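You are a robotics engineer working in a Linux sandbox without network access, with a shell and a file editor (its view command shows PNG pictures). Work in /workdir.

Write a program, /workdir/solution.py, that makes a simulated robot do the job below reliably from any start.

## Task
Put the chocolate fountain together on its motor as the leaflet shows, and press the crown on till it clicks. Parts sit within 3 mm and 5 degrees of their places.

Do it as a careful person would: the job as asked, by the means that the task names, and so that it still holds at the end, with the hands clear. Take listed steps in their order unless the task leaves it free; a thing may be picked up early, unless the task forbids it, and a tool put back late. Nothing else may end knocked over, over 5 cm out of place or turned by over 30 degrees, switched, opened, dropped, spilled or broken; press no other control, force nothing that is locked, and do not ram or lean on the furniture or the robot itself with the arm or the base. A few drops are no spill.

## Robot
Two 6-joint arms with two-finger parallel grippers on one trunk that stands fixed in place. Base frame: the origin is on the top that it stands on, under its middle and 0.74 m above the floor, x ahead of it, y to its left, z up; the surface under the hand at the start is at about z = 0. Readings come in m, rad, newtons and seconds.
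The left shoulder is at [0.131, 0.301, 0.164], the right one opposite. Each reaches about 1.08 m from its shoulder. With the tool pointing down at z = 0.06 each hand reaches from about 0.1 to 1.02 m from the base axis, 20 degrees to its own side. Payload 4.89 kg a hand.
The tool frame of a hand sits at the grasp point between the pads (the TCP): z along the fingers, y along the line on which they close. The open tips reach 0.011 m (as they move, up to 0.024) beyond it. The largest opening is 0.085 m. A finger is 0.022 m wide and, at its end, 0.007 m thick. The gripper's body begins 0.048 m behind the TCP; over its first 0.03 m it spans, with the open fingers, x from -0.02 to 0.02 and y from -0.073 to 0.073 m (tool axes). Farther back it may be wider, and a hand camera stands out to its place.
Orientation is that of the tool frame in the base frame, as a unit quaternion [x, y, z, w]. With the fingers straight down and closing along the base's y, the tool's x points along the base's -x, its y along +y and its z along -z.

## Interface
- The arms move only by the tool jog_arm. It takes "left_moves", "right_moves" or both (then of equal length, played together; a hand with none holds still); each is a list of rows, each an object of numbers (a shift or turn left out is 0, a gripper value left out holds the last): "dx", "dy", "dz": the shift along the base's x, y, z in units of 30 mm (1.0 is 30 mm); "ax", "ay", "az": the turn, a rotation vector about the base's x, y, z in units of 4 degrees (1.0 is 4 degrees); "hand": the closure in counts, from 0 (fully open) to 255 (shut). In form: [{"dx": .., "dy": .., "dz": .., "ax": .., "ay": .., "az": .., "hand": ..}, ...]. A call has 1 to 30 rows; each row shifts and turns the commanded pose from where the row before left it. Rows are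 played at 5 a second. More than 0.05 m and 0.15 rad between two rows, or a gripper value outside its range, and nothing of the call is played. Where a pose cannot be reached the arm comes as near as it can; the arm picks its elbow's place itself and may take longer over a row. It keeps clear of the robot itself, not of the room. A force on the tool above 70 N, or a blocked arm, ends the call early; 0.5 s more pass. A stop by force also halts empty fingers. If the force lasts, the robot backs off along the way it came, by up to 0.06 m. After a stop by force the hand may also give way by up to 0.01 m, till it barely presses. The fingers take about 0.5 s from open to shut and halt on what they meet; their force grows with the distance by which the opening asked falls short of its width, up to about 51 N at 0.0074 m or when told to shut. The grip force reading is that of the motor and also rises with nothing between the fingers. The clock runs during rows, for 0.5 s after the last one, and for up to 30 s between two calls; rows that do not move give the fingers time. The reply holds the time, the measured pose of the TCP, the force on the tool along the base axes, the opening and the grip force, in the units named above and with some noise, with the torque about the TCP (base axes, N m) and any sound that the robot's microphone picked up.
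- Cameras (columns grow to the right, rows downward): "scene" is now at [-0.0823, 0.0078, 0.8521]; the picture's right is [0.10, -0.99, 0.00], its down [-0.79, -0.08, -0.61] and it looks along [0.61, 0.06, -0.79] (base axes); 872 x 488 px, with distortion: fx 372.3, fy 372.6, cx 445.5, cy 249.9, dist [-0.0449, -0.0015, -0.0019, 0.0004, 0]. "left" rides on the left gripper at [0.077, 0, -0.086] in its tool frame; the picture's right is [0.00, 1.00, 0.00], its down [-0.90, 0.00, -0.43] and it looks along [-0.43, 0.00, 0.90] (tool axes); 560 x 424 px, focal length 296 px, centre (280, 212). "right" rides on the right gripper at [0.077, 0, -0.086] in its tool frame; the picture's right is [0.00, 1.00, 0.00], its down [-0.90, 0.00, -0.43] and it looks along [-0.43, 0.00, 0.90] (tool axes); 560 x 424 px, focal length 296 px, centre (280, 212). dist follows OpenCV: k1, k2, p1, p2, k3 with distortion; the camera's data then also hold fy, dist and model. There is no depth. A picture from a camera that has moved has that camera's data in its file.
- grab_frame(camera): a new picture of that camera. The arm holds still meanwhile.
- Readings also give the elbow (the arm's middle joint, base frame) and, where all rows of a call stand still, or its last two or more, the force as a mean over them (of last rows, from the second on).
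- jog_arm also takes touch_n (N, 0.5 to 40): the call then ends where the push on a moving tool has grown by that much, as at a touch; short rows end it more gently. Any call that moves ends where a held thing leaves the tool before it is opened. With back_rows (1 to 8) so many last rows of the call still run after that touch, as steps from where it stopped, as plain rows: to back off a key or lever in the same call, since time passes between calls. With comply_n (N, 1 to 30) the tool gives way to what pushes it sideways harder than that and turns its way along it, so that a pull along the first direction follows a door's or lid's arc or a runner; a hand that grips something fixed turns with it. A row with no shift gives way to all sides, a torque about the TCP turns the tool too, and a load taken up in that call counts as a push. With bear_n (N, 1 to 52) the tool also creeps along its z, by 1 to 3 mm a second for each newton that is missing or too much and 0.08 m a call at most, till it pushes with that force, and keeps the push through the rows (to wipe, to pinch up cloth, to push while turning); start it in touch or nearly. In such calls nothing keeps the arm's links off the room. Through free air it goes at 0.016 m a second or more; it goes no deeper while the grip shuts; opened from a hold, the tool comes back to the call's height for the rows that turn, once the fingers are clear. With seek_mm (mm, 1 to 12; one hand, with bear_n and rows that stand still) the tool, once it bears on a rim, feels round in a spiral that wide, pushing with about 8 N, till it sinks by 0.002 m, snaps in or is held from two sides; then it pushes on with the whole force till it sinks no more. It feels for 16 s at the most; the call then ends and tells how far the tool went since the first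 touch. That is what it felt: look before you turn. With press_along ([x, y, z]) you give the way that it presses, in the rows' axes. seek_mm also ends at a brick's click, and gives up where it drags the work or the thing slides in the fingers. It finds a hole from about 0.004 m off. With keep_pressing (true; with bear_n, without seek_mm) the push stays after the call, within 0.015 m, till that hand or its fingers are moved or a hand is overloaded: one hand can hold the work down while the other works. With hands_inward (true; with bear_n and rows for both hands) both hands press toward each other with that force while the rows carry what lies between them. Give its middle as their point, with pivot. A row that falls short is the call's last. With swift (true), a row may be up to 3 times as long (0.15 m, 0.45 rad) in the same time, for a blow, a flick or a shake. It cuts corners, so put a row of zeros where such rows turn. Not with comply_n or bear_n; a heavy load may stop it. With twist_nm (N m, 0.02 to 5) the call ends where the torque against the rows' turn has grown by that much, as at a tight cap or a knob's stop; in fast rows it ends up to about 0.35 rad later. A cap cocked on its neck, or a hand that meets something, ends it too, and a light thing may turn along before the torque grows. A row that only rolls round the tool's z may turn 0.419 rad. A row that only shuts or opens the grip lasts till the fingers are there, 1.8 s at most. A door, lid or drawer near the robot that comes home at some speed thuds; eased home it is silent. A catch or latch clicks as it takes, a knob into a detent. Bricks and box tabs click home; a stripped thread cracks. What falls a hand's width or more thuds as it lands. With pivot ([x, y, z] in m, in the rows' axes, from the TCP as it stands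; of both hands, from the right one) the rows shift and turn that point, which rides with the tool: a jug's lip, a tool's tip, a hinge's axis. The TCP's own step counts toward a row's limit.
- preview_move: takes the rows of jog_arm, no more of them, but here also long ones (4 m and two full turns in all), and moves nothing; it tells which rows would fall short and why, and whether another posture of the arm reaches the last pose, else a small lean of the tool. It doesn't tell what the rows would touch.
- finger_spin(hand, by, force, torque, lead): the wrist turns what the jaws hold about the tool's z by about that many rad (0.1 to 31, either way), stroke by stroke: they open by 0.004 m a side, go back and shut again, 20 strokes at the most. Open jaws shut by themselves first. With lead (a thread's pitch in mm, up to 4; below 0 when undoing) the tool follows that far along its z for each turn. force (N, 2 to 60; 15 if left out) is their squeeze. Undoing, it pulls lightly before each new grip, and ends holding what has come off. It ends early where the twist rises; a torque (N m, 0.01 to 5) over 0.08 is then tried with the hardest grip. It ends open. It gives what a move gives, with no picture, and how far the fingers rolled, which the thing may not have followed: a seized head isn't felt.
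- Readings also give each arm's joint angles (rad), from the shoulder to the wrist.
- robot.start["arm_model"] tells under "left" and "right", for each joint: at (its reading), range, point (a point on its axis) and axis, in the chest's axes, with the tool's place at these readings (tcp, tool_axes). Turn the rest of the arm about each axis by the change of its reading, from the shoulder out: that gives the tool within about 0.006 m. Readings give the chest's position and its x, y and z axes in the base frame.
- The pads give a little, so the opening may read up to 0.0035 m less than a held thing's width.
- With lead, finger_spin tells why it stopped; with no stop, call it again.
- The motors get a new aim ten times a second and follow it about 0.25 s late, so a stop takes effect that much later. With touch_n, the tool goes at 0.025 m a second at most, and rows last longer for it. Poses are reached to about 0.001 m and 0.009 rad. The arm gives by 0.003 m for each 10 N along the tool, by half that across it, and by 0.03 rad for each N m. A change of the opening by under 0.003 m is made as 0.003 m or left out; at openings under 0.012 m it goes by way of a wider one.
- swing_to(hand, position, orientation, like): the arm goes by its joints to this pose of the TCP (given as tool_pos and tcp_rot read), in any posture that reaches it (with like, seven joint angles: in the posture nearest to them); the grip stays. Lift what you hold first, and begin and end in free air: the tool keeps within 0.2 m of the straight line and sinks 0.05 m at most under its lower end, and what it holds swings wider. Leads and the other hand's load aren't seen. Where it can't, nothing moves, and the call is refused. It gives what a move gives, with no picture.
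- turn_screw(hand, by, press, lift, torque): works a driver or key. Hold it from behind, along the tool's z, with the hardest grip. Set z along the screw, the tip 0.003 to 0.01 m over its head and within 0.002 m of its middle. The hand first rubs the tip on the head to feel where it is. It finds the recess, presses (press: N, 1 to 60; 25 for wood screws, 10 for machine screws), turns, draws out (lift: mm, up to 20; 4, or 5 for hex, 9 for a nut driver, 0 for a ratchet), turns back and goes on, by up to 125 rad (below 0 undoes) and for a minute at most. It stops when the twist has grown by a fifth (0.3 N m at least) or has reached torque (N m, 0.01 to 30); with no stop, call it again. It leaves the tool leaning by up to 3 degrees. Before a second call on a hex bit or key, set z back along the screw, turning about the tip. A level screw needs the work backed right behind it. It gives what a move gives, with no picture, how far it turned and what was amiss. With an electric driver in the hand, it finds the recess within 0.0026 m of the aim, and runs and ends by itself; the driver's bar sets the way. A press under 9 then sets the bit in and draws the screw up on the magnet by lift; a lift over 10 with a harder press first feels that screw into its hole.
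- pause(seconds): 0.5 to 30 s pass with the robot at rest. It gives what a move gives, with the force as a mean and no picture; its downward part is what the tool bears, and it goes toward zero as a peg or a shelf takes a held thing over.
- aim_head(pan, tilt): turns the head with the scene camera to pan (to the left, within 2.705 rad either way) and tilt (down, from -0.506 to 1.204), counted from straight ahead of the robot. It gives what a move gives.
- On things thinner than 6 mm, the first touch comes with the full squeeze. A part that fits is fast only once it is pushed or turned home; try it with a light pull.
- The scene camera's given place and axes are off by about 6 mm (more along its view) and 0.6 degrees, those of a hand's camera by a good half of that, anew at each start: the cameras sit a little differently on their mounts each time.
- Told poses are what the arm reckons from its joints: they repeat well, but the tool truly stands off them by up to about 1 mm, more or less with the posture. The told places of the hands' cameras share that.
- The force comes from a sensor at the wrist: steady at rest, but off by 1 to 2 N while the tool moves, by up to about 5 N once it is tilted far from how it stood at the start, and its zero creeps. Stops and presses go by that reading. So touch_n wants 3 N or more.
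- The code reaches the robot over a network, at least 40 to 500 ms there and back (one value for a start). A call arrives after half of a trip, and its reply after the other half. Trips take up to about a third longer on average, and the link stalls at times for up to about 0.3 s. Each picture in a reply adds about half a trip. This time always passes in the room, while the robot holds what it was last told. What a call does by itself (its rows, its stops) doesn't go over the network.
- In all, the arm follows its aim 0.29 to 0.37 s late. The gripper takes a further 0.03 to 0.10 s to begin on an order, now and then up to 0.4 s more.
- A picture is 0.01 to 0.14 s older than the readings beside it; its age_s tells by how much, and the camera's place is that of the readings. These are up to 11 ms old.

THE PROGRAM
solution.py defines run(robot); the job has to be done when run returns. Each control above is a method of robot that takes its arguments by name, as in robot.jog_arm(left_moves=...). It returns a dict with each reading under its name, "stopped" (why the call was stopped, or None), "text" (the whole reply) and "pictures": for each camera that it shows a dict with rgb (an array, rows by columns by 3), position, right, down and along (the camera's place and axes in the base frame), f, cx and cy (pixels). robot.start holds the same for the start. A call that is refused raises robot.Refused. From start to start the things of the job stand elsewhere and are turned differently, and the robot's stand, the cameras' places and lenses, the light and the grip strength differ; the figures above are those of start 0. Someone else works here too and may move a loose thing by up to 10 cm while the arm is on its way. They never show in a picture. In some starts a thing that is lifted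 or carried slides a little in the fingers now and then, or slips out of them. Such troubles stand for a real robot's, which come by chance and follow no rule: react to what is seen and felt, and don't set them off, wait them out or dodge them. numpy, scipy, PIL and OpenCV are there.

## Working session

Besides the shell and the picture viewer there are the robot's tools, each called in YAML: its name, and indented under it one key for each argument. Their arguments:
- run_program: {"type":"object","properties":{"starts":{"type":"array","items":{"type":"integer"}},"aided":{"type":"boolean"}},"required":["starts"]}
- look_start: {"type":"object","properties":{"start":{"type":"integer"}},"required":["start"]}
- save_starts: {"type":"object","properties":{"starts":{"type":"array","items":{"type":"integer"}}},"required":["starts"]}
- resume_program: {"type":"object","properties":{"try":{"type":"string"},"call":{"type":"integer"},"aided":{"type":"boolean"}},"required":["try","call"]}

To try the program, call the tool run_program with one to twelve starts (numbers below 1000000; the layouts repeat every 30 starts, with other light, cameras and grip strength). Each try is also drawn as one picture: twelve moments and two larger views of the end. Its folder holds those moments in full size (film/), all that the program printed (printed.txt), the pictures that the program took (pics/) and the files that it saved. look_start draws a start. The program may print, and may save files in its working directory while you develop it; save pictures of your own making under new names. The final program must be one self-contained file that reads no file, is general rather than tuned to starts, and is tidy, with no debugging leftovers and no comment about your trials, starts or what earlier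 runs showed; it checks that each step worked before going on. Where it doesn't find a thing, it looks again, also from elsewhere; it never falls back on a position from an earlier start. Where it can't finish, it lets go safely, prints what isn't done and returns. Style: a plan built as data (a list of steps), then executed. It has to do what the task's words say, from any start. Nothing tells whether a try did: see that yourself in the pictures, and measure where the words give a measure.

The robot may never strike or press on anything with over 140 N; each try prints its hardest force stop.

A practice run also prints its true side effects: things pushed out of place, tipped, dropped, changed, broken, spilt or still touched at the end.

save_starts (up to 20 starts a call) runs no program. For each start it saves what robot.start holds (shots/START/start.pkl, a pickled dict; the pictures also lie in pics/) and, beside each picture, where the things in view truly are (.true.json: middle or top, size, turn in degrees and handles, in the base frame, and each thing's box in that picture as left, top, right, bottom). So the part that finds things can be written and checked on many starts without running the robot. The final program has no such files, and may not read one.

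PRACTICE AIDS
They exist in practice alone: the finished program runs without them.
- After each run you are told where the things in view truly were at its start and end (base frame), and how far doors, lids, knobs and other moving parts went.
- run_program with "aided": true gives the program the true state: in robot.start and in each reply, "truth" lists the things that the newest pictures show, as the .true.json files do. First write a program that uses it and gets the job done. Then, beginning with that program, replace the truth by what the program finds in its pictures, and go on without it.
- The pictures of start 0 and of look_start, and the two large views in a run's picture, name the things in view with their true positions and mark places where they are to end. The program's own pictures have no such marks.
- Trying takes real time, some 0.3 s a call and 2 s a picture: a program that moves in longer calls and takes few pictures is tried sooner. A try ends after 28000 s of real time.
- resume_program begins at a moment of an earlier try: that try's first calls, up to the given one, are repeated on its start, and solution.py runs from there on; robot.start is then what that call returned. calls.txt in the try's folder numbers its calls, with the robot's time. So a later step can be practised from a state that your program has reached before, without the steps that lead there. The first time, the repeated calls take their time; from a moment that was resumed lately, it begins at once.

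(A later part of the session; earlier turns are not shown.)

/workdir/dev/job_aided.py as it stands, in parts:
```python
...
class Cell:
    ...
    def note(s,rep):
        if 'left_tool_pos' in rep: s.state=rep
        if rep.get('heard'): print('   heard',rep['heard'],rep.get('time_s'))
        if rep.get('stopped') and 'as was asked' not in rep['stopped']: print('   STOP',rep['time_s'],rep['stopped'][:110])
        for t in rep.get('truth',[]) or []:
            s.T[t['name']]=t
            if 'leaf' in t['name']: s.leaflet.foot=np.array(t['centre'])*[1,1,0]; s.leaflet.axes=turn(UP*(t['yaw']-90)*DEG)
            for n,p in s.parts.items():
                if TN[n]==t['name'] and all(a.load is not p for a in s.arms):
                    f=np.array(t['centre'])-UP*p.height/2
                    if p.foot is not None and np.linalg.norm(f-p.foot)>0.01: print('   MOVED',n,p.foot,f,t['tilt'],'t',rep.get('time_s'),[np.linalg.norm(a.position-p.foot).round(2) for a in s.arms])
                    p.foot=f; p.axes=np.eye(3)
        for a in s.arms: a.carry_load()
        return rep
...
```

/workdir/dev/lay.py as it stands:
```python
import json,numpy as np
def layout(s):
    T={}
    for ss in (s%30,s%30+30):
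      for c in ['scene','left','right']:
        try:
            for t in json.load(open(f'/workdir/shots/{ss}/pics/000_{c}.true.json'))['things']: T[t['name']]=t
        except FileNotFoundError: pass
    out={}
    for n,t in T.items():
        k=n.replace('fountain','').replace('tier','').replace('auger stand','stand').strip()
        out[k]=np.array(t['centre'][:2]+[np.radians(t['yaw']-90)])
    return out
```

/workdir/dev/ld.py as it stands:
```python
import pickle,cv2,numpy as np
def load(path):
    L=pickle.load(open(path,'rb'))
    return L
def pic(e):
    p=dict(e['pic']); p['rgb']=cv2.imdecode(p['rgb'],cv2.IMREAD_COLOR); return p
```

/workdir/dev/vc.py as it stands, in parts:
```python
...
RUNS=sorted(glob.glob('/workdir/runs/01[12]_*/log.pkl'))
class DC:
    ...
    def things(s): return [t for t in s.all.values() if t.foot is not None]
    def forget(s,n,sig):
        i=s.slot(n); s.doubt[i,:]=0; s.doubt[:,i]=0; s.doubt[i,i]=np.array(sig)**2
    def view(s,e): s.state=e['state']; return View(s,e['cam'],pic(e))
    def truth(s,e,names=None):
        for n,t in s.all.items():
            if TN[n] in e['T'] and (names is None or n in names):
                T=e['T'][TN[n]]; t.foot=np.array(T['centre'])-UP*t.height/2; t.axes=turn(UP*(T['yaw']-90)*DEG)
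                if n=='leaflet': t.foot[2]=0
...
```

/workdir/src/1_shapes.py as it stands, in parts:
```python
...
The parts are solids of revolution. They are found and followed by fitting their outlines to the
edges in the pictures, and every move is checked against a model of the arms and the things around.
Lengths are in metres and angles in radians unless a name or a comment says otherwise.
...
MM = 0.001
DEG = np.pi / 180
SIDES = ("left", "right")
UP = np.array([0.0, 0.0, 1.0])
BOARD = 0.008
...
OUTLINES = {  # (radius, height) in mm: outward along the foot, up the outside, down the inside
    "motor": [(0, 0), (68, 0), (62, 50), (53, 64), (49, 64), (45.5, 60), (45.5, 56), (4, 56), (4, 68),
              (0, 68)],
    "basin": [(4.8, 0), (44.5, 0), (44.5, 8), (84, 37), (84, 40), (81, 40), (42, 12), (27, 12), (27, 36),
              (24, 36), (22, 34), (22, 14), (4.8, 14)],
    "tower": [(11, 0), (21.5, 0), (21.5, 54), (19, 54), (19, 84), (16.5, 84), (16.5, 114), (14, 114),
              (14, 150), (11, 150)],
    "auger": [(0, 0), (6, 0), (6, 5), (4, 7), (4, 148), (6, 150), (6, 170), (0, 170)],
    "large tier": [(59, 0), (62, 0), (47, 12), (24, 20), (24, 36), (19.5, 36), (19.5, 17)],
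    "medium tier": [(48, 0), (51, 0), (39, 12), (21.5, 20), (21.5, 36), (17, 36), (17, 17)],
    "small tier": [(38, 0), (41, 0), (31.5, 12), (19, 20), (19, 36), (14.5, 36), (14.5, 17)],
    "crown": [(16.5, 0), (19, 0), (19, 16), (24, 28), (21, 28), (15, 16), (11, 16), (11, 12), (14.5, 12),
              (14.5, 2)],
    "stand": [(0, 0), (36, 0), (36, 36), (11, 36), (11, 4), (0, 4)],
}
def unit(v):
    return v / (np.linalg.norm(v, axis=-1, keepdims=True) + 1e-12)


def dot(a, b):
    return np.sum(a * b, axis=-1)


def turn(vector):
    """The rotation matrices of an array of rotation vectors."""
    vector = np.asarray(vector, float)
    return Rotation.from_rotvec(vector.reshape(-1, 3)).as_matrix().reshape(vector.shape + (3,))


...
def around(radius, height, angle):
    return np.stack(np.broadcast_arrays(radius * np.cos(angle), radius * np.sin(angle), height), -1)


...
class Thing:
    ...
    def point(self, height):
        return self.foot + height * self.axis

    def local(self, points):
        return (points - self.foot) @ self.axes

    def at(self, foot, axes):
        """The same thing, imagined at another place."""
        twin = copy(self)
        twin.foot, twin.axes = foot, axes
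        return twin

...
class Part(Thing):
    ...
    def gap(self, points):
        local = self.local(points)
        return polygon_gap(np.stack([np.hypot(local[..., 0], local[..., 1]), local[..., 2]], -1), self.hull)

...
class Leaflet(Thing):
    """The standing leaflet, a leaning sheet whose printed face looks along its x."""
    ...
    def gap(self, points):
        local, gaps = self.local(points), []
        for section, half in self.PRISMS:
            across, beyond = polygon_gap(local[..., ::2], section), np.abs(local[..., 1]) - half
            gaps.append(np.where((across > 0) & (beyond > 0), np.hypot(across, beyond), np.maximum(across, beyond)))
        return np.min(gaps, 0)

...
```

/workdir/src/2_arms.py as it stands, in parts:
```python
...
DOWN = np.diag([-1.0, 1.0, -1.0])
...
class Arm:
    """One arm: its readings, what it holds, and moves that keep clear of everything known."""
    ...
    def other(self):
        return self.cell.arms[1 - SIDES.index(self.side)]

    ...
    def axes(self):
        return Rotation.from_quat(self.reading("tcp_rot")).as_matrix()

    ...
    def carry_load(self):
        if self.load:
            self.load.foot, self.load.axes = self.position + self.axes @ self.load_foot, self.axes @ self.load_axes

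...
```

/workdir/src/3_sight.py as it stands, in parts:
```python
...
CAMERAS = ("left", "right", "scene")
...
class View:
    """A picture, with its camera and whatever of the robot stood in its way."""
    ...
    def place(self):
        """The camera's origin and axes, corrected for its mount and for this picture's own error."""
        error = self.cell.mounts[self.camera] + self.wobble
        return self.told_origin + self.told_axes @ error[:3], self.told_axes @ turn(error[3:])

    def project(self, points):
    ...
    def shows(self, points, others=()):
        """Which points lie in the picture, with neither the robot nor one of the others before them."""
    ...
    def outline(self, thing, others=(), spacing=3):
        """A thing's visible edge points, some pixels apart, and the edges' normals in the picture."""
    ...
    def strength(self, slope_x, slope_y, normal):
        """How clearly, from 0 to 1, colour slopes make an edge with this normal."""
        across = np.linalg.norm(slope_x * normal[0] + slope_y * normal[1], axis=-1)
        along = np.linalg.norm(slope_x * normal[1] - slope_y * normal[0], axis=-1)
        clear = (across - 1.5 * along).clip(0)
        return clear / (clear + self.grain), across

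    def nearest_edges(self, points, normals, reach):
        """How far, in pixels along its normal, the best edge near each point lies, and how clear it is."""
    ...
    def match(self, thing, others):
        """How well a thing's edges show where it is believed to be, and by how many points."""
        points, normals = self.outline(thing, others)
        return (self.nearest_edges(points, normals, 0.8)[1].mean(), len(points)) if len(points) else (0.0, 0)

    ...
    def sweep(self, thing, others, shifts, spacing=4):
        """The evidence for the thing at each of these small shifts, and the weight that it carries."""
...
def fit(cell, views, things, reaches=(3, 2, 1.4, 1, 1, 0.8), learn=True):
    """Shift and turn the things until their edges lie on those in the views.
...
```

View /workdir/pics/a.png

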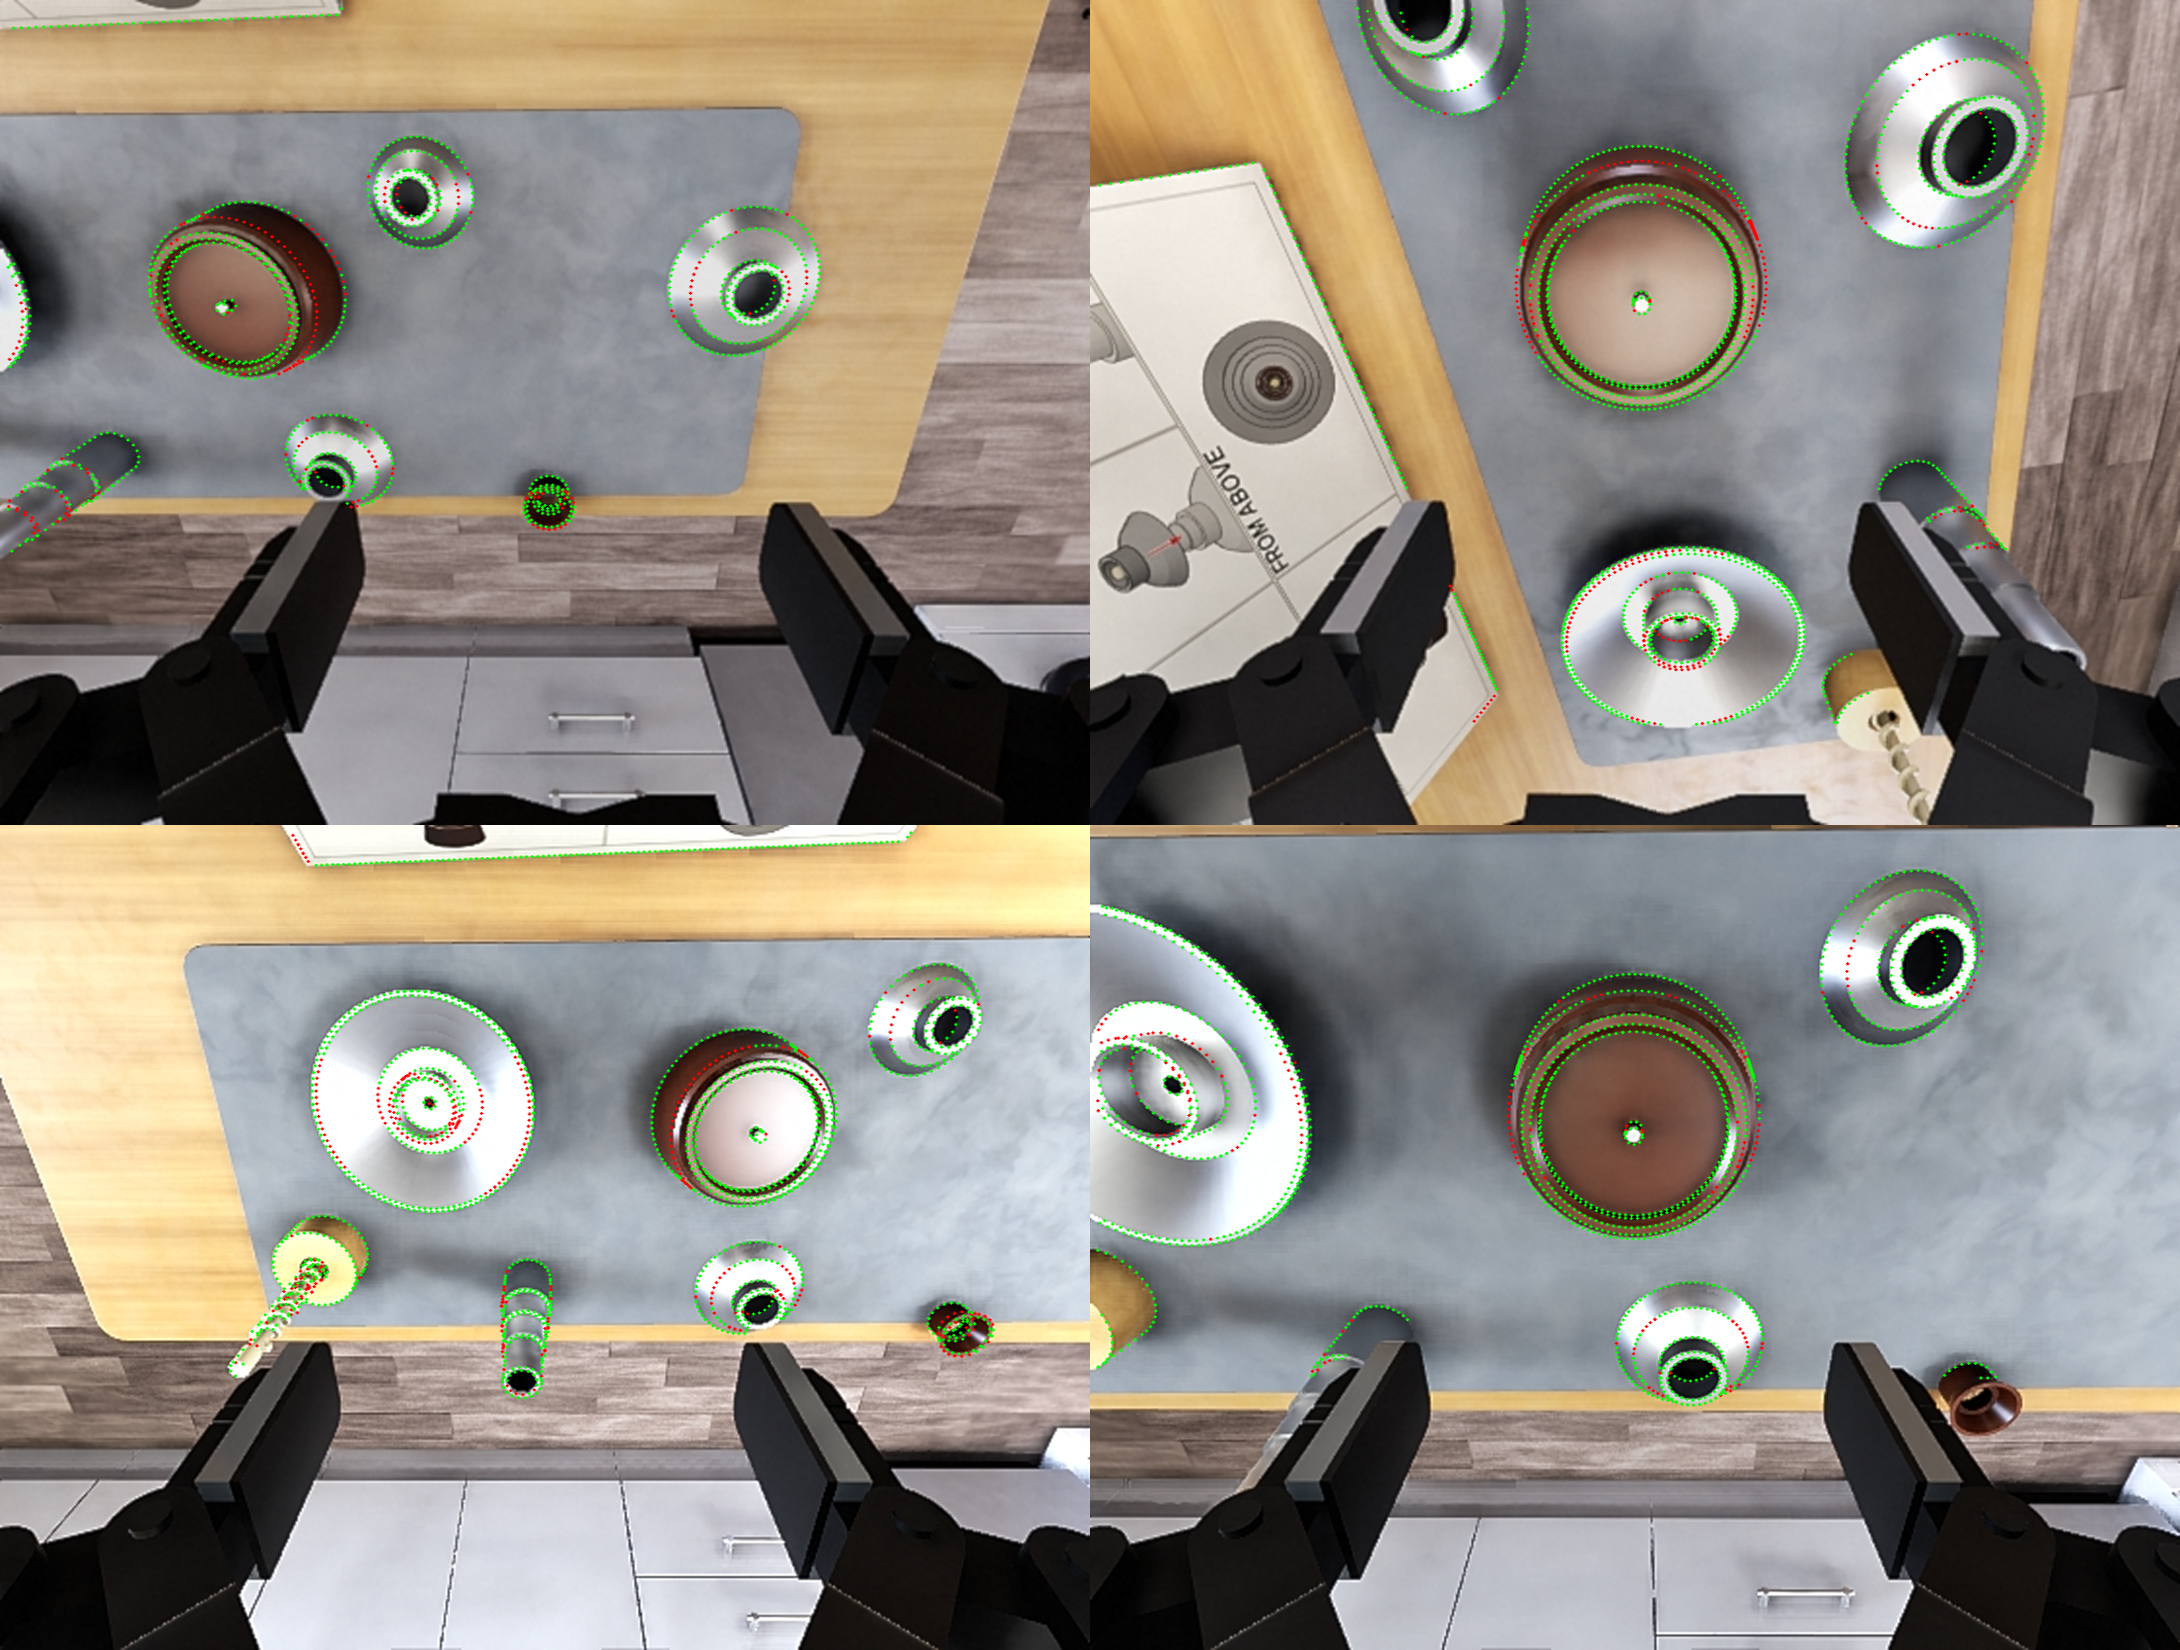

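```bash
cd /workdir && cat > dev/t5.py <<'E'
from vc import *
from collections import defaultdict
acc=defaultdict(list)
for r in RUNS[:]:
    L=load(r); S=[e for e in L if e['tag'] in('start','survey')]
    if len(S)<5: continue
    c=DC(); c.truth(S[-1]); V=[c.view(e) for e in S]; fit(c,V,c.things(),(5,4,3,2,1.4,1,.8))
    def collect(v,things):
        for t in things:
            if t.name=='leaflet': continue
            eye=v.place()[0]
            if np.linalg.norm(eye-t.foot)>0.36: continue
            P,N=v.outline(t,c.things())
            if len(P)<30: continue
            o,m=v.nearest_edges(P,N,1.3); l=t.local(P); rz=np.stack([np.hypot(l[:,0],l[:,1]),l[:,2]],1)
            er=unit(l*[1,1,0])@t.axes.T
            J=np.stack([dot(v.project(P+1e-4*d)-v.project(P),N)*10 for d in (er,t.axis)],1)
            for i,q in enumerate(t.outline):
                k=np.linalg.norm(rz-q,axis=1)<1e-6
                if k.any(): acc[t.name,i].append(np.column_stack([J[k],o[k],m[k]]))
    for v in V: collect(v,c.things())
    held=set()
    for e in L:
        if e['cam']=='scene' or e['tag'].split()[-1] not in('pre','at','after') or any(e['load']): continue
        c.truth(e)
        for t in c.things(): c.forget(t.name,[.002,.002,.0002 if t.foot[2]<.02 else .001,.001,.001,1])
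        v=c.view(e); th=[t for t in c.things() if t.name not in('auger','leaflet')]; fit(c,[v],th,(4,3,2,1.4,1,.8)); collect(v,th)
for n in OUTLINES:
    out=[]
    for i,q in enumerate(OUTLINES[n]):
        if (n,i) not in acc: continue
        A=np.vstack(acc[n,i]); 
        if len(A)<300: continue
        w=A[:,3]**2; H=A[:,:2].T@(w[:,None]*A[:,:2]); d=np.linalg.solve(H+np.eye(2)*w.sum()*.02,A[:,:2].T@(w*A[:,2]))
        res=A[:,2]-A[:,:2]@d
        out.append(f"({q[0]},{q[1]}):{d[0]:+.2f},{d[1]:+.2f} m{A[:,3].mean():.2f} s{np.sqrt(np.average(res**2,weights=w)):.2f}")
    print(n,' | '.join(out))
E
time python dev/t5.py
```

```text
motor (68,0):-0.02,+0.15 m0.71 s0.50 | (62,50):-0.25,-0.51 m0.53 s0.71 | (53,64):+0.13,-0.11 m0.71 s0.55 | (49,64):-0.22,-0.22 m0.76 s0.45 | (45.5,60):+0.15,-0.08 m0.76 s0.60 | (45.5,56):+0.24,-0.38 m0.80 s0.47 | (4,68):-0.33,-0.68 m0.74 s0.53
basin (84,37):-0.02,-0.14 m0.77 s0.42 | (84,40):+0.09,-0.02 m0.81 s0.33 | (81,40):-0.09,+0.03 m0.74 s0.36 | (42,12):+0.04,+0.81 m0.63 s0.50 | (27,12):-0.61,-0.63 m0.41 s0.85 | (27,36):-0.29,+0.00 m0.51 s0.57 | (24,36):+0.02,+0.03 m0.75 s0.41 | (22,34):+0.01,-0.11 m0.71 s0.49 | (22,14):+0.03,-0.08 m0.60 s0.44 | (4.8,14):+0.02,-0.06 m0.85 s0.40
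tower (21.5,0):+0.00,+0.08 m0.58 s0.45 | (21.5,54):+0.07,+0.04 m0.76 s0.36 | (19,54):-0.11,+0.06 m0.67 s0.43 | (19,84):+0.06,+0.27 m0.66 s0.39 | (16.5,84):-0.09,+0.22 m0.61 s0.43 | (16.5,114):+0.03,-0.35 m0.50 s0.75 | (14,114):-0.06,-0.78 m0.50 s0.53 | (14,150):-0.33,-0.08 m0.54 s0.64 | (11,150):+0.19,+0.07 m0.73 s0.43
auger 
large tier (62,0):-0.01,-0.12 m0.86 s0.23 | (47,12):+0.09,+0.14 m0.74 s0.25 | (24,20):-0.03,+0.81 m0.80 s0.37 | (24,36):+0.24,-0.10 m0.68 s0.28 | (19.5,36):-0.21,-0.16 m0.85 s0.32 | (19.5,17):+0.10,+0.98 m0.66 s0.28
medium tier (51,0):-0.00,-0.11 m0.73 s0.30 | (39,12):+0.13,+0.05 m0.69 s0.26 | (21.5,20):+0.05,+0.97 m0.79 s0.31 | (21.5,36):+0.26,-0.06 m0.73 s0.27 | (17,36):-0.24,-0.07 m0.86 s0.35 | (17,17):+0.06,+1.16 m0.62 s0.33
small tier (41,0):-0.06,-0.09 m0.73 s0.29 | (31.5,12):+0.20,-0.01 m0.69 s0.28 | (19,20):-0.04,+0.81 m0.79 s0.28 | (19,36):+0.21,-0.03 m0.79 s0.29 | (14.5,36):-0.30,-0.01 m0.82 s0.38 | (14.5,17):+0.12,+1.01 m0.49 s0.50
crown (19,0):-0.31,+0.14 m0.75 s0.34 | (19,16):-0.02,+0.15 m0.64 s0.29 | (24,28):+0.10,-0.14 m0.88 s0.24 | (21,28):-0.22,-0.01 m0.84 s0.27 | (15,16):+0.13,-0.09 m0.78 s0.27 | (11,16):-0.25,-0.23 m0.75 s0.32 | (11,12):-0.04,+0.31 m0.48 s0.70 | (14.5,2):+0.24,-0.65 m0.34 s0.56
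stand (36,0):+0.01,+0.20 m0.87 s0.21 | (36,36):+0.10,+0.06 m0.87 s0.21 | (11,36):+0.09,-0.29 m0.58 s0.96
real	0m48.611s
user	0m49.658s
sys	0m0.160s
```

```bash
cd /workdir && python - <<'E'
p='src/1_shapes.py'; s=open(p).read()
s=s.replace("(24, 20), (24, 36), (19.5, 36), (19.5, 17)","(24, 21), (24, 36), (19.5, 36), (19.5, 18)").replace("(21.5, 20), (21.5, 36), (17, 36), (17, 17)","(21.5, 21), (21.5, 36), (17, 36), (17, 18)").replace("(19, 20), (19, 36), (14.5, 36), (14.5, 17)","(19, 21), (19, 36), (14.5, 36), (14.5, 18)")
open(p,'w').write(s)
E
cat > dev/t6.py <<'E'
from vc import *
from collections import defaultdict
from scipy.ndimage import maximum_filter
from scipy import ndimage
REG={'motor':[(54,70,36,62)],'basin':[(24,46,8,18),(21,29,30,39)],'tower':[(12,18,108,118),(9,16,144,153)],'stand':[(8,16,28,39)],'crown':[(9,22,-2,18)]}
acc=defaultdict(lambda:0); cnt=defaultdict(lambda:0)
for r in RUNS[:]:
    L=load(r); S=[e for e in L if e['tag'] in('start','survey')]
    if len(S)<5: continue
    c=DC(); c.truth(S[-1]); V=[c.view(e) for e in S]; fit(c,V,c.things(),(5,4,3,2,1.4,1,.8))
    def collect(v):
        for n in REG:
            t=c.all[n]; eye=v.place()[0]
            if np.linalg.norm(eye-t.point(t.height))>0.28 or v.match(t,c.things())[1]<60: continue
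            for reg in REG[n]:
                rs,zs=np.arange(reg[0],reg[1],.25),np.arange(reg[2],reg[3],.5); th=np.arange(24)*np.pi/12
                P=t.foot+around(rs[:,None,None]*MM,zs[None,:,None]*MM,th)@t.axes.T; Tn=around(1,0,th+np.pi/2)@t.axes.T
                px=v.project(P); N=unit((v.project(P+1e-4*Tn)-px)[...,::-1]*[1,-1])
                g=np.float32(px.reshape(-1,24,2)); sl=[cv2.remap(s,g,None,cv2.INTER_LINEAR) for s in v.slopes]
                cl,ac=v.strength(*sl,np.moveaxis(N.reshape(-1,24,2),-1,0)[...,None])
                acc[n,reg]=acc[n,reg]+(cl*np.sqrt(ac)).mean(1).reshape(len(rs),len(zs)); cnt[n,reg]+=1
    for v in V: collect(v)
    for e in L:
        if e['cam']=='scene' or e['tag'].split()[-1] not in('pre','at','after') or any(e['load']): continue
        c.truth(e)
        for t in c.things(): c.forget(t.name,[.002,.002,.0002 if t.foot[2]<.02 else .001,.001,.001,1])
        v=c.view(e); th=[t for t in c.things() if t.name not in('auger','leaflet')]; fit(c,[v],th,(4,3,2,1.4,1,.8)); collect(v)
for (n,reg),E in acc.items():
    E=E/cnt[n,reg]; pk=sorted(np.argwhere(E==maximum_filter(E,(5,5))),key=lambda q:-E[tuple(q)])[:7]
    print(n,cnt[n,reg],[(float(reg[0]+i*.25),float(reg[2]+j*.5),round(float(E[i,j]),2)) for i,j in pk])
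E
time python dev/t6.py
```

```text
motor 72 [(60.0, 53.0, 0.91), (57.0, 60.0, 0.82), (57.0, 56.0, 0.81), (60.25, 37.0, 0.65), (56.5, 36.0, 0.65), (57.0, 44.5, 0.63), (54.0, 61.5, 0.6)]
basin 90 [(42.0, 13.5, 0.56), (26.5, 14.0, 0.32), (24.75, 8.0, 0.31), (24.0, 16.0, 0.19), (31.5, 17.5, 0.19), (35.5, 17.5, 0.13), (34.5, 9.0, 0.1)]
basin 90 [(24.0, 36.0, 0.59), (22.0, 34.0, 0.51), (23.0, 32.5, 0.48), (26.5, 36.0, 0.33), (27.0, 30.0, 0.22)]
tower 104 [(16.5, 112.5, 0.49), (14.0, 113.0, 0.42)]
tower 104 [(10.0, 148.5, 1.35), (11.25, 150.0, 1.3), (14.0, 144.5, 0.47)]
stand 14 [(12.25, 36.5, 1.14), (10.75, 34.0, 1.03), (10.0, 36.5, 0.84), (8.0, 38.5, 0.41)]
crown 46 [(10.75, 16.0, 1.06), (15.0, 16.0, 0.93), (18.25, -0.5, 0.68), (18.25, 9.0, 0.48), (13.0, 4.5, 0.4), (16.5, 2.5, 0.39), (12.0, 2.0, 0.35)]
real	0m51.067s
user	0m52.068s
sys	0m0.195s
```

```bash
cd /workdir && python - <<'E'
import sys; sys.path[:0]=['/workdir/dev']
from ld import *
L=load('runs/011_start1/log.pkl'); D={e['tag']:e for e in L if e['cam']!='scene'}
tags=['large tier look','large tier over','large tier step','small tier step','tower over','auger over','basin over','crown over']
ims=[pic(D[t])['rgb'][:,90:470] for t in tags]
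cv2.imwrite('pics/a.png',np.vstack([np.hstack(ims[:4]),np.hstack(ims[4:])])[...,::-1])
E
```

```text
(no output)
```

View /workdir/pics/a.png

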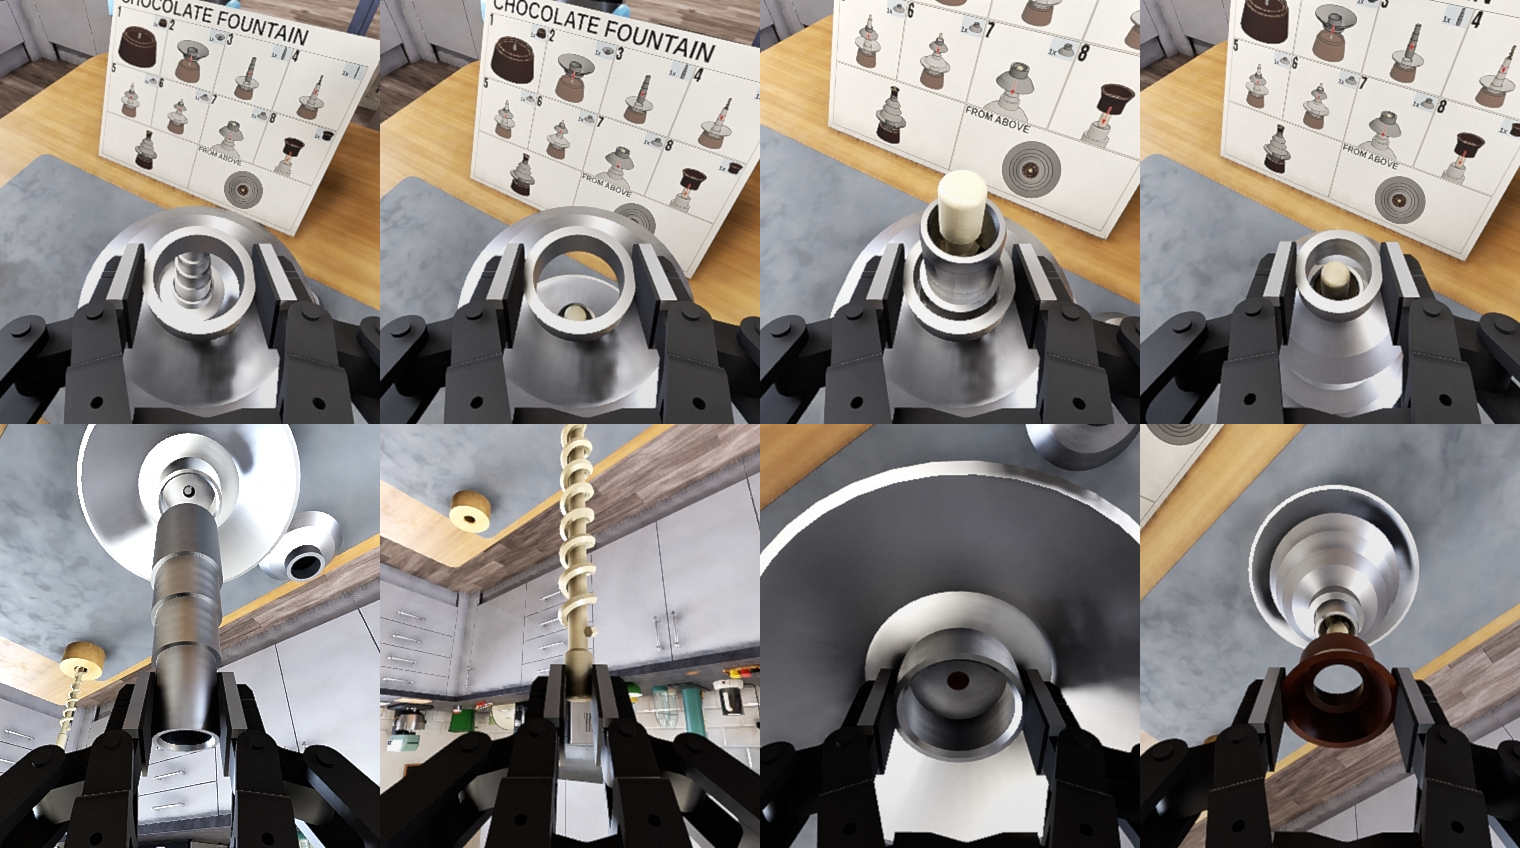

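```bash
cd /workdir && python - <<'E'
p='src/1_shapes.py'; s=open(p).read()
a=s.index('    "motor": ['); b=s.index('    "auger": [')
s=s[:a]+'''    "motor": [(0, 0), (68, 0), (60, 53), (57, 56), (57, 60), (53, 64), (49, 64), (45.5, 60), (45.5, 56),
              (4, 56), (4, 67), (0, 68)],
    "basin": [(4.8, 0), (44.5, 0), (44.5, 8), (84, 37), (84, 40), (81, 40), (42, 14), (26.5, 14),
              (26.5, 36), (24, 36), (22, 34), (22, 14), (4.8, 14)],
    "tower": [(11, 0), (21.5, 0), (21.5, 54), (19, 54), (19, 84), (16.5, 84), (16.5, 113), (14, 113),
              (14, 148.5), (13, 150), (11, 150)],
'''+s[b:]
s=s.replace("(16.5, 0), (19, 0), (19, 16)","(16.5, 0), (18.5, 0), (19, 16)").replace("(36, 36), (11, 36), (11, 4)","(36, 36), (12.3, 36), (10.7, 34), (10.7, 4)")
open(p,'w').write(s)
E
cat > src/4_cell.py <<'E'
# ---------------------------------------------------------------------------------------------
# What is known of the table, and how it is kept up to date

TABLE = np.array([(0.02, -0.66), (0.86, 0.66)])  # the corners of the area that is searched
SURE = 0.45  # the match above which a thing counts as seen
STANDING = [0.01, 0.01, 0.2 * MM, 0.001, 0.001, 1]  # spreads of a place: x, y, z and the turns about them
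ANYHOW = [0.004, 0.004, 0.003, 0.05, 0.05, 0.05]
NUDGED = [0.6 * MM, 0.6 * MM, 0.15 * MM, 0.001, 0.001, 0.001]


def grid(reach, step, first=(1, 0, 0), second=(0, 1, 0)):
    """Shifts that fill a square, spanned by two directions."""
    a, b = np.meshgrid(*[np.arange(-round(reach / step), round(reach / step) + 1) * step] * 2, indexing="ij")
    return a.reshape(-1, 1) * first + b.reshape(-1, 1) * second


def resting(part, lying):
    """The ways (axes, height of the foot over the support) in which a part can have come to rest."""
    if not lying:
        return [(np.eye(3), 0.0), (DOWN, part.height)]
    if part.height < part.radius:
        return []
    start, end = next((a, b) for a, b in zip(part.hull, np.roll(part.hull, -1, 0)) if a[1] <= part.height / 2 < b[1])
    outward, upward = unit((end - start)[::-1] * [1, -1])
    axes = turn([0, np.arccos(-upward), 0])
    return [(turn(heading * UP) @ axes, start @ (outward, upward))
            for heading in np.arange(0, 2 * np.pi, 0.012 / max(part.height, 0.06))]


class Cell:
    """The robot's state and the believed places of all things, with their uncertainty."""

    def __init__(self, robot):
        self.robot, self.state, self.sounds = robot, robot.start, []
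        self.arms = [Arm(self, side) for side in SIDES]
        self.parts = {name: (Auger if name == "auger" else Part)(name) for name in OUTLINES}
        self.leaflet = Leaflet("leaflet")
        self.names = [*CAMERAS, *self.parts, "leaflet"]
        self.mounts = {camera: np.zeros(6) for camera in CAMERAS}
        hand, head = [0.003, 0.003, 0.005] + [0.005] * 3, [0.006, 0.006, 0.012] + [0.01] * 3
        self.doubt = np.diag(np.concatenate([hand, hand, head] + [STANDING] * (len(self.parts) + 1)) ** 2)

    def things(self):
        return [thing for thing in (*self.parts.values(), self.leaflet) if thing.foot is not None]

    def note(self, reply):
        if "left_tool_pos" in reply:
            self.state = reply
        if reply.get("heard"):
            self.sounds.append(str(reply["heard"]))
        for arm in self.arms:
            arm.carry_load()
        return reply

    def view(self, camera):
        return View(self, camera, self.note(self.robot.grab_frame(camera=camera))["pictures"][camera])

    def slot(self, name):
        return 6 * self.names.index(name) + np.arange(6)

    def unsettle(self, thing, spreads, axes=np.eye(3), afresh=True):
        """Add doubt, given along some axes, to a thing's place, or start it afresh with that doubt."""
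        slot, frame = self.slot(thing.name), np.kron(np.eye(2), axes)
        if afresh:
            self.doubt[slot] = self.doubt[:, slot] = 0
        self.doubt[np.ix_(slot, slot)] += frame * np.square(spreads) @ frame.T
        if afresh:
            self.doubt[np.ix_(slot[3:], slot[3:])] += 0.1 * np.outer(thing.axis, thing.axis)

    def match(self, thing, views):
        """How well a thing shows at its believed place, and by how many points."""
        matches, counts = np.array([view.match(thing, self.things()) for view in views]).T
        return matches @ counts / max(counts.sum(), 1), counts.sum()

    def evidence(self, thing, views, shifts, slack=None):
        """The evidence of all views for the thing at each shift; slack lets views disagree on a grid."""
        total, weight = 0, 60
        for view in views:
            scores, count = view.sweep(thing, self.things(), shifts)
            if slack:
                side, spread = round(len(shifts) ** 0.5), slack[view.camera]
                scores = cv2.dilate(np.float32(scores).reshape(side, side), np.ones((spread, spread))).ravel()
            total, weight = total + count * scores, weight + count
        return total / weight

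    def snap(self, thing, views, guesses, shifts):
        """Put the thing at the best of the guesses (foot, axes), each tried at all the shifts."""
        scores = np.array([self.evidence(thing.at(*guess), views, shifts) for guess in guesses])
        guess, shift = np.unravel_index((scores - 0.5 * np.linalg.norm(shifts, axis=1)).argmax(), scores.shape)
        thing.foot, thing.axes = guesses[guess][0] + shifts[shift], guesses[guess][1]

    def spun(self, thing):
        """Guesses for a thing at its place, turned about its own axis where that makes a difference."""
        spins = np.arange(12 if isinstance(thing, Auger) else 1) * np.pi / 6
        return [(thing.foot, thing.axes @ turn(spin * UP)) for spin in spins]

    def scan(self, thing, views, rests, area=TABLE, slack=None):
        """The most likely guesses (foot, axes) for a thing that rests somewhere in the area."""
        tile = 0.07 if len(rests) < 3 else 0.14
        shifts, found = grid(tile / 2 + 0.004, 0.003), []
        for x in np.arange(area[0, 0] + tile / 2, area[1, 0] + tile / 2, tile):
            for y in np.arange(area[0, 1] + tile / 2, area[1, 1] + tile / 2, tile):
                middles = shifts + (x, y, 0.03)
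                free = np.all([other.gap(middles) > 0.004 for other in self.things()], 0)
                useful = [view for view in views if view.shows(middles[::37]).any()]
                best = []
                for axes, height in rests if useful else ():
                    foot = np.array([x, y, height]) - thing.height / 2 * axes[:, 2] * [1, 1, 0]
                    scores = self.evidence(thing.at(foot, axes), useful, shifts, slack) * free
                    best.append((scores.max(), foot + shifts[scores.argmax()], axes))
                found += sorted(best, key=lambda guess: -guess[0])[:3]
        return [guess[1:] for guess in sorted(found, key=lambda guess: -guess[0])[:6]]

    def choose(self, thing, views, guesses, spreads, reach=0.009):
        """Fit the thing from each guess and keep the best, if it is good enough; tells whether it was."""
        best = (0, None, np.eye(3))
        for thing.foot, thing.axes in guesses:
            self.unsettle(thing, spreads)
            self.snap(thing, views, self.spun(thing), grid(reach, 1.5 * MM))
            fit(self, views, [thing], learn=False)
            match, count = self.match(thing, views)
            merit = match * count / (count + 10)
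            if merit > best[0]:
                best = (merit, thing.foot, thing.axes)
        _, thing.foot, thing.axes = best if best[0] > SURE else (0, None, np.eye(3))
        self.best = best
        return thing.foot is not None

    def find_standing(self, views, names, rough=False):
        """Look for parts that stand on the board, and learn the cameras' mounts from those found."""
        for part in (self.parts[name] for name in names if self.parts[name].foot is None):
            if part.name == "auger" and self.parts["stand"].foot is not None:
                guesses = [(self.parts["stand"].point(4 * MM), np.eye(3))]
            else:
                slack = {"left": 3, "right": 3, "scene": 7} if rough else None
                guesses = self.scan(part, views, [(np.eye(3), BOARD)], slack=slack)
            self.choose(part, views, guesses, STANDING)

    def find_leaflet(self, views):
        rests = [(turn(heading * UP), 0.0) for heading in np.arange(0, 360, 5) * DEG]
        area = np.array([(0.05, -0.55), (0.6, 0.55)])
        return self.choose(self.leaflet, views, self.scan(self.leaflet, views, rests, area), [0.01, 0.01, 0.01, 0.01, 0.01, 0.05])


E
cat > dev/vc.py <<'E'
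import sys,glob,time; sys.path[:0]=['/workdir','/workdir/dev']
from ld import *
exec(''.join(open(f'/workdir/src/{f}').read() for f in ('1_shapes.py','2_arms.py','3_sight.py','4_cell.py')))
np.set_printoptions(precision=2,suppress=True,linewidth=170)
TN={'motor':'fountain motor','basin':'fountain basin','tower':'fountain tower','auger':'fountain auger','large tier':'large fountain tier','medium tier':'medium fountain tier','small tier':'small fountain tier','crown':'fountain crown','stand':'auger stand','leaflet':'fountain leaflet'}
RUNS=sorted(glob.glob('/workdir/runs/01[12]_*/log.pkl'))
class Rb: pass
class DC(Cell):
    def __init__(s,start=None):
        r=Rb(); r.start=start; Cell.__init__(s,r); s.all=dict(s.parts,leaflet=s.leaflet)
    def view(s,e): s.state=e['state']; return View(s,e['cam'],pic(e))
    def truth(s,e,names=None):
        for n,t in s.all.items():
            if TN[n] in e['T'] and (names is None or n in names):
                T=e['T'][TN[n]]; t.foot=np.array(T['centre'])-UP*t.height/2; t.axes=turn(UP*(T['yaw']-90)*DEG)
                if n=='leaflet': t.foot[2]=0
def draw(v,rgb,things,K=2,others=None):
    im=cv2.resize(rgb,None,fx=K,fy=K,interpolation=cv2.INTER_CUBIC)
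    for t in things:
        P,N=v.outline(t,things if others is None else others)
        if not len(P): continue
        o,m=v.nearest_edges(P,N,0.8)
        for q,mm in zip(v.project(P),m): cv2.circle(im,tuple(np.int32((q+.5)*K*4)),3,(0,255,0) if mm>.3 else (255,0,0),-1,cv2.LINE_AA,2)
    return im
E
cat > dev/t7.py <<'E'
from vc import *
from lay import layout
for s in map(int,sys.argv[1:]):
    st=pickle.load(open(f'shots/{s}/start.pkl','rb')); c=DC(st); t=time.time()
    v=View(c,'scene',st['pictures']['scene']); ok=c.find_leaflet([v]); b=c.best; l=layout(s).get('leaflet',np.zeros(3))
    print(s,ok,round(b[0],2),((b[1][:2]-l[:2])*1e3).round(0),round((np.arctan2(b[2][1,0],b[2][0,0])-l[2])/DEG,1),round(time.time()-t,1),flush=True)
E
python dev/t7.py 0 3 6 20 26 27
```

```text
0 True 0.79 [1. 4.] 0.0 6.9
3 True 0.83 [-5. -4.] 0.5 6.5
6 True 0.78 [-10.   4.] -0.1 6.9
20 True 0.5 [-16.   6.] 1.4 6.8
26 True 0.81 [ 269. -348.] 47.0 7.0
27 True 0.76 [174. -59.] -4.4 6.9
```

```bash
cd /workdir && export OMP_NUM_THREADS=1 OPENBLAS_NUM_THREADS=1 && (python dev/t7.py $(seq 0 39) > /tmp/t7.txt &) ; cat > dev/t8.py <<'E'
from vc import *
for r in RUNS:
    L=load(r); S=[e for e in L if e['tag'] in('start','survey')]
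    if len(S)<5: continue
    S=S[:3]+[S[4],S[5],S[9],S[10]]
    T=DC(); T.truth(L[3]); c=DC(); V=[c.view(e) for e in S]; t=time.time()
    c.leaflet.foot,c.leaflet.axes=T.leaflet.foot,T.leaflet.axes
    out=[]
    for n in ('motor','basin','stand','large tier','medium tier','small tier','tower','crown','auger'):
        c.find_standing(V,[n],rough=n in('motor','basin','stand')); b=c.best
        out.append(f"{n[:5]} {b[0]:.2f} {np.linalg.norm(b[1]-T.all[n].foot)*1e3:.0f}")
        if n in('stand','small tier'): fit(c,V,c.things(),(5,4,3,2,1.4,1,.8))
    print(r[14:26],round(time.time()-t),' | '.join(out),flush=True)
E
python dev/t8.py; cat /tmp/t7.txt | awk '{printf "%s; ", $0}'
```

```text
011_start1/l 22 motor 0.54 4 | basin 0.50 3 | stand 0.58 3 | large 0.56 1 | mediu 0.58 2 | small 0.56 2 | tower 0.62 2 | crown 0.60 2 | auger 0.46 1
011_start2/l 24 motor 0.51 4 | basin 0.39 5 | stand 0.43 8 | large 0.52 2 | mediu 0.48 2 | small 0.53 1 | tower 0.48 4 | crown 0.63 2 | auger 0.28 7
011_start3/l 23 motor 0.48 3 | basin 0.44 3 | stand 0.43 4 | large 0.63 2 | mediu 0.50 1 | small 0.59 1 | tower 0.51 1 | crown 0.73 1 | auger 0.31 4
011_start4/l 21 motor 0.49 4 | basin 0.37 3 | stand 0.46 4 | large 0.54 3 | mediu 0.56 3 | small 0.55 1 | tower 0.52 4 | crown 0.61 3 | auger 0.44 5
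011_start5/l 22 motor 0.51 6 | basin 0.43 4 | stand 0.43 3 | large 0.66 4 | mediu 0.44 5 | small 0.44 3 | tower 0.57 3 | crown 0.69 4 | auger 0.33 5
011_start6/l 19 motor 0.44 6 | basin 0.44 926 | stand 0.48 4 | large 0.35 6 | mediu 0.34 6 | small 0.43 5 | tower 0.34 1 | crown 0.45 6 | auger 0.40 3
012_start20/ 23 motor 0.50 3 | basin 0.49 5 | stand 0.51 5 | large 0.59 2 | mediu 0.56 1 | small 0.63 1 | tower 0.57 1 | crown 0.62 2 | auger 0.45 1
012_start24/ 22 motor 0.43 3 | basin 0.44 929 | stand 0.52 9 | large 0.47 2 | mediu 0.44 3 | small 0.46 1 | tower 0.42 2 | crown 0.60 2 | auger 0.38 4
012_start7/l 20 motor 0.49 6 | basin 0.41 6 | stand 0.47 8 | large 0.61 2 | mediu 0.64 2 | small 0.63 2 | tower 0.63 2 | crown 0.66 1 | auger 0.43 1
012_start9/l 23 motor 0.53 1 | basin 0.50 2 | stand 0.49 3 | large 0.63 3 | mediu 0.69 2 | small 0.65 3 | tower 0.66 1 | crown 0.61 3 | auger 0.46 1
0 True 0.79 [1. 4.] 0.0 6.9; 1 True 0.65 [-6.  3.] -0.0 7.4; 2 True 0.79 [-15.  -4.] 0.1 7.3; 3 True 0.83 [-5. -4.] 0.5 7.3; 4 True 0.82 [-11.  -2.] -0.8 7.6; 5 True 0.82 [2. 4.] -0.6 6.7; 6 True 0.78 [-10.   4.] -0.1 7.6; 7 True 0.83 [-14. -16.] -1.0 6.8; 8 True 0.75 [-7. -7.] -0.0 6.8; 9 True 0.76 [ -8. -13.] 0.3 7.3; 10 True 0.51 [ 67. 412.] 2.1 7.7; 11 True 0.82 [ 3. -4.] 0.2 7.5; 12 True 0.81 [-9. -2.] -0.4 7.0; 13 True 0.83 [-11.  -8.] 0.2 7.4; 14 True 0.8 [17.  6.] -0.1 6.9; 15 True 0.82 [-1. -1.] 0.1 6.8; 16 True 0.77 [-6.  8.] -0.4 6.8; 17 True 0.8 [11.  3.] 0.3 7.2; 18 True 0.77 [11. 14.] 0.1 7.5; 19 True 0.75 [11.  0.] -0.7 7.7; 20 True 0.5 [-16.   6.] 1.4 7.2; 21 True 0.8 [-5. -6.] -0.4 7.4; 22 True 0.8 [-3. -7.] -0.3 8.3; 23 True 0.64 [ -67. -285.] -88.4 8.2; 24 True 0.54 [-4.  5.] 2.3 7.5; 25 True 0.82 [19. -3.] -0.2 7.3; 26 True 0.81 [ 269. -348.] 47.0 7.6; 27 True 0.76 [174.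 -59.] -4.4 7.9; 28 True 0.8 [-8.  4.] -0.3 7.8; 
```

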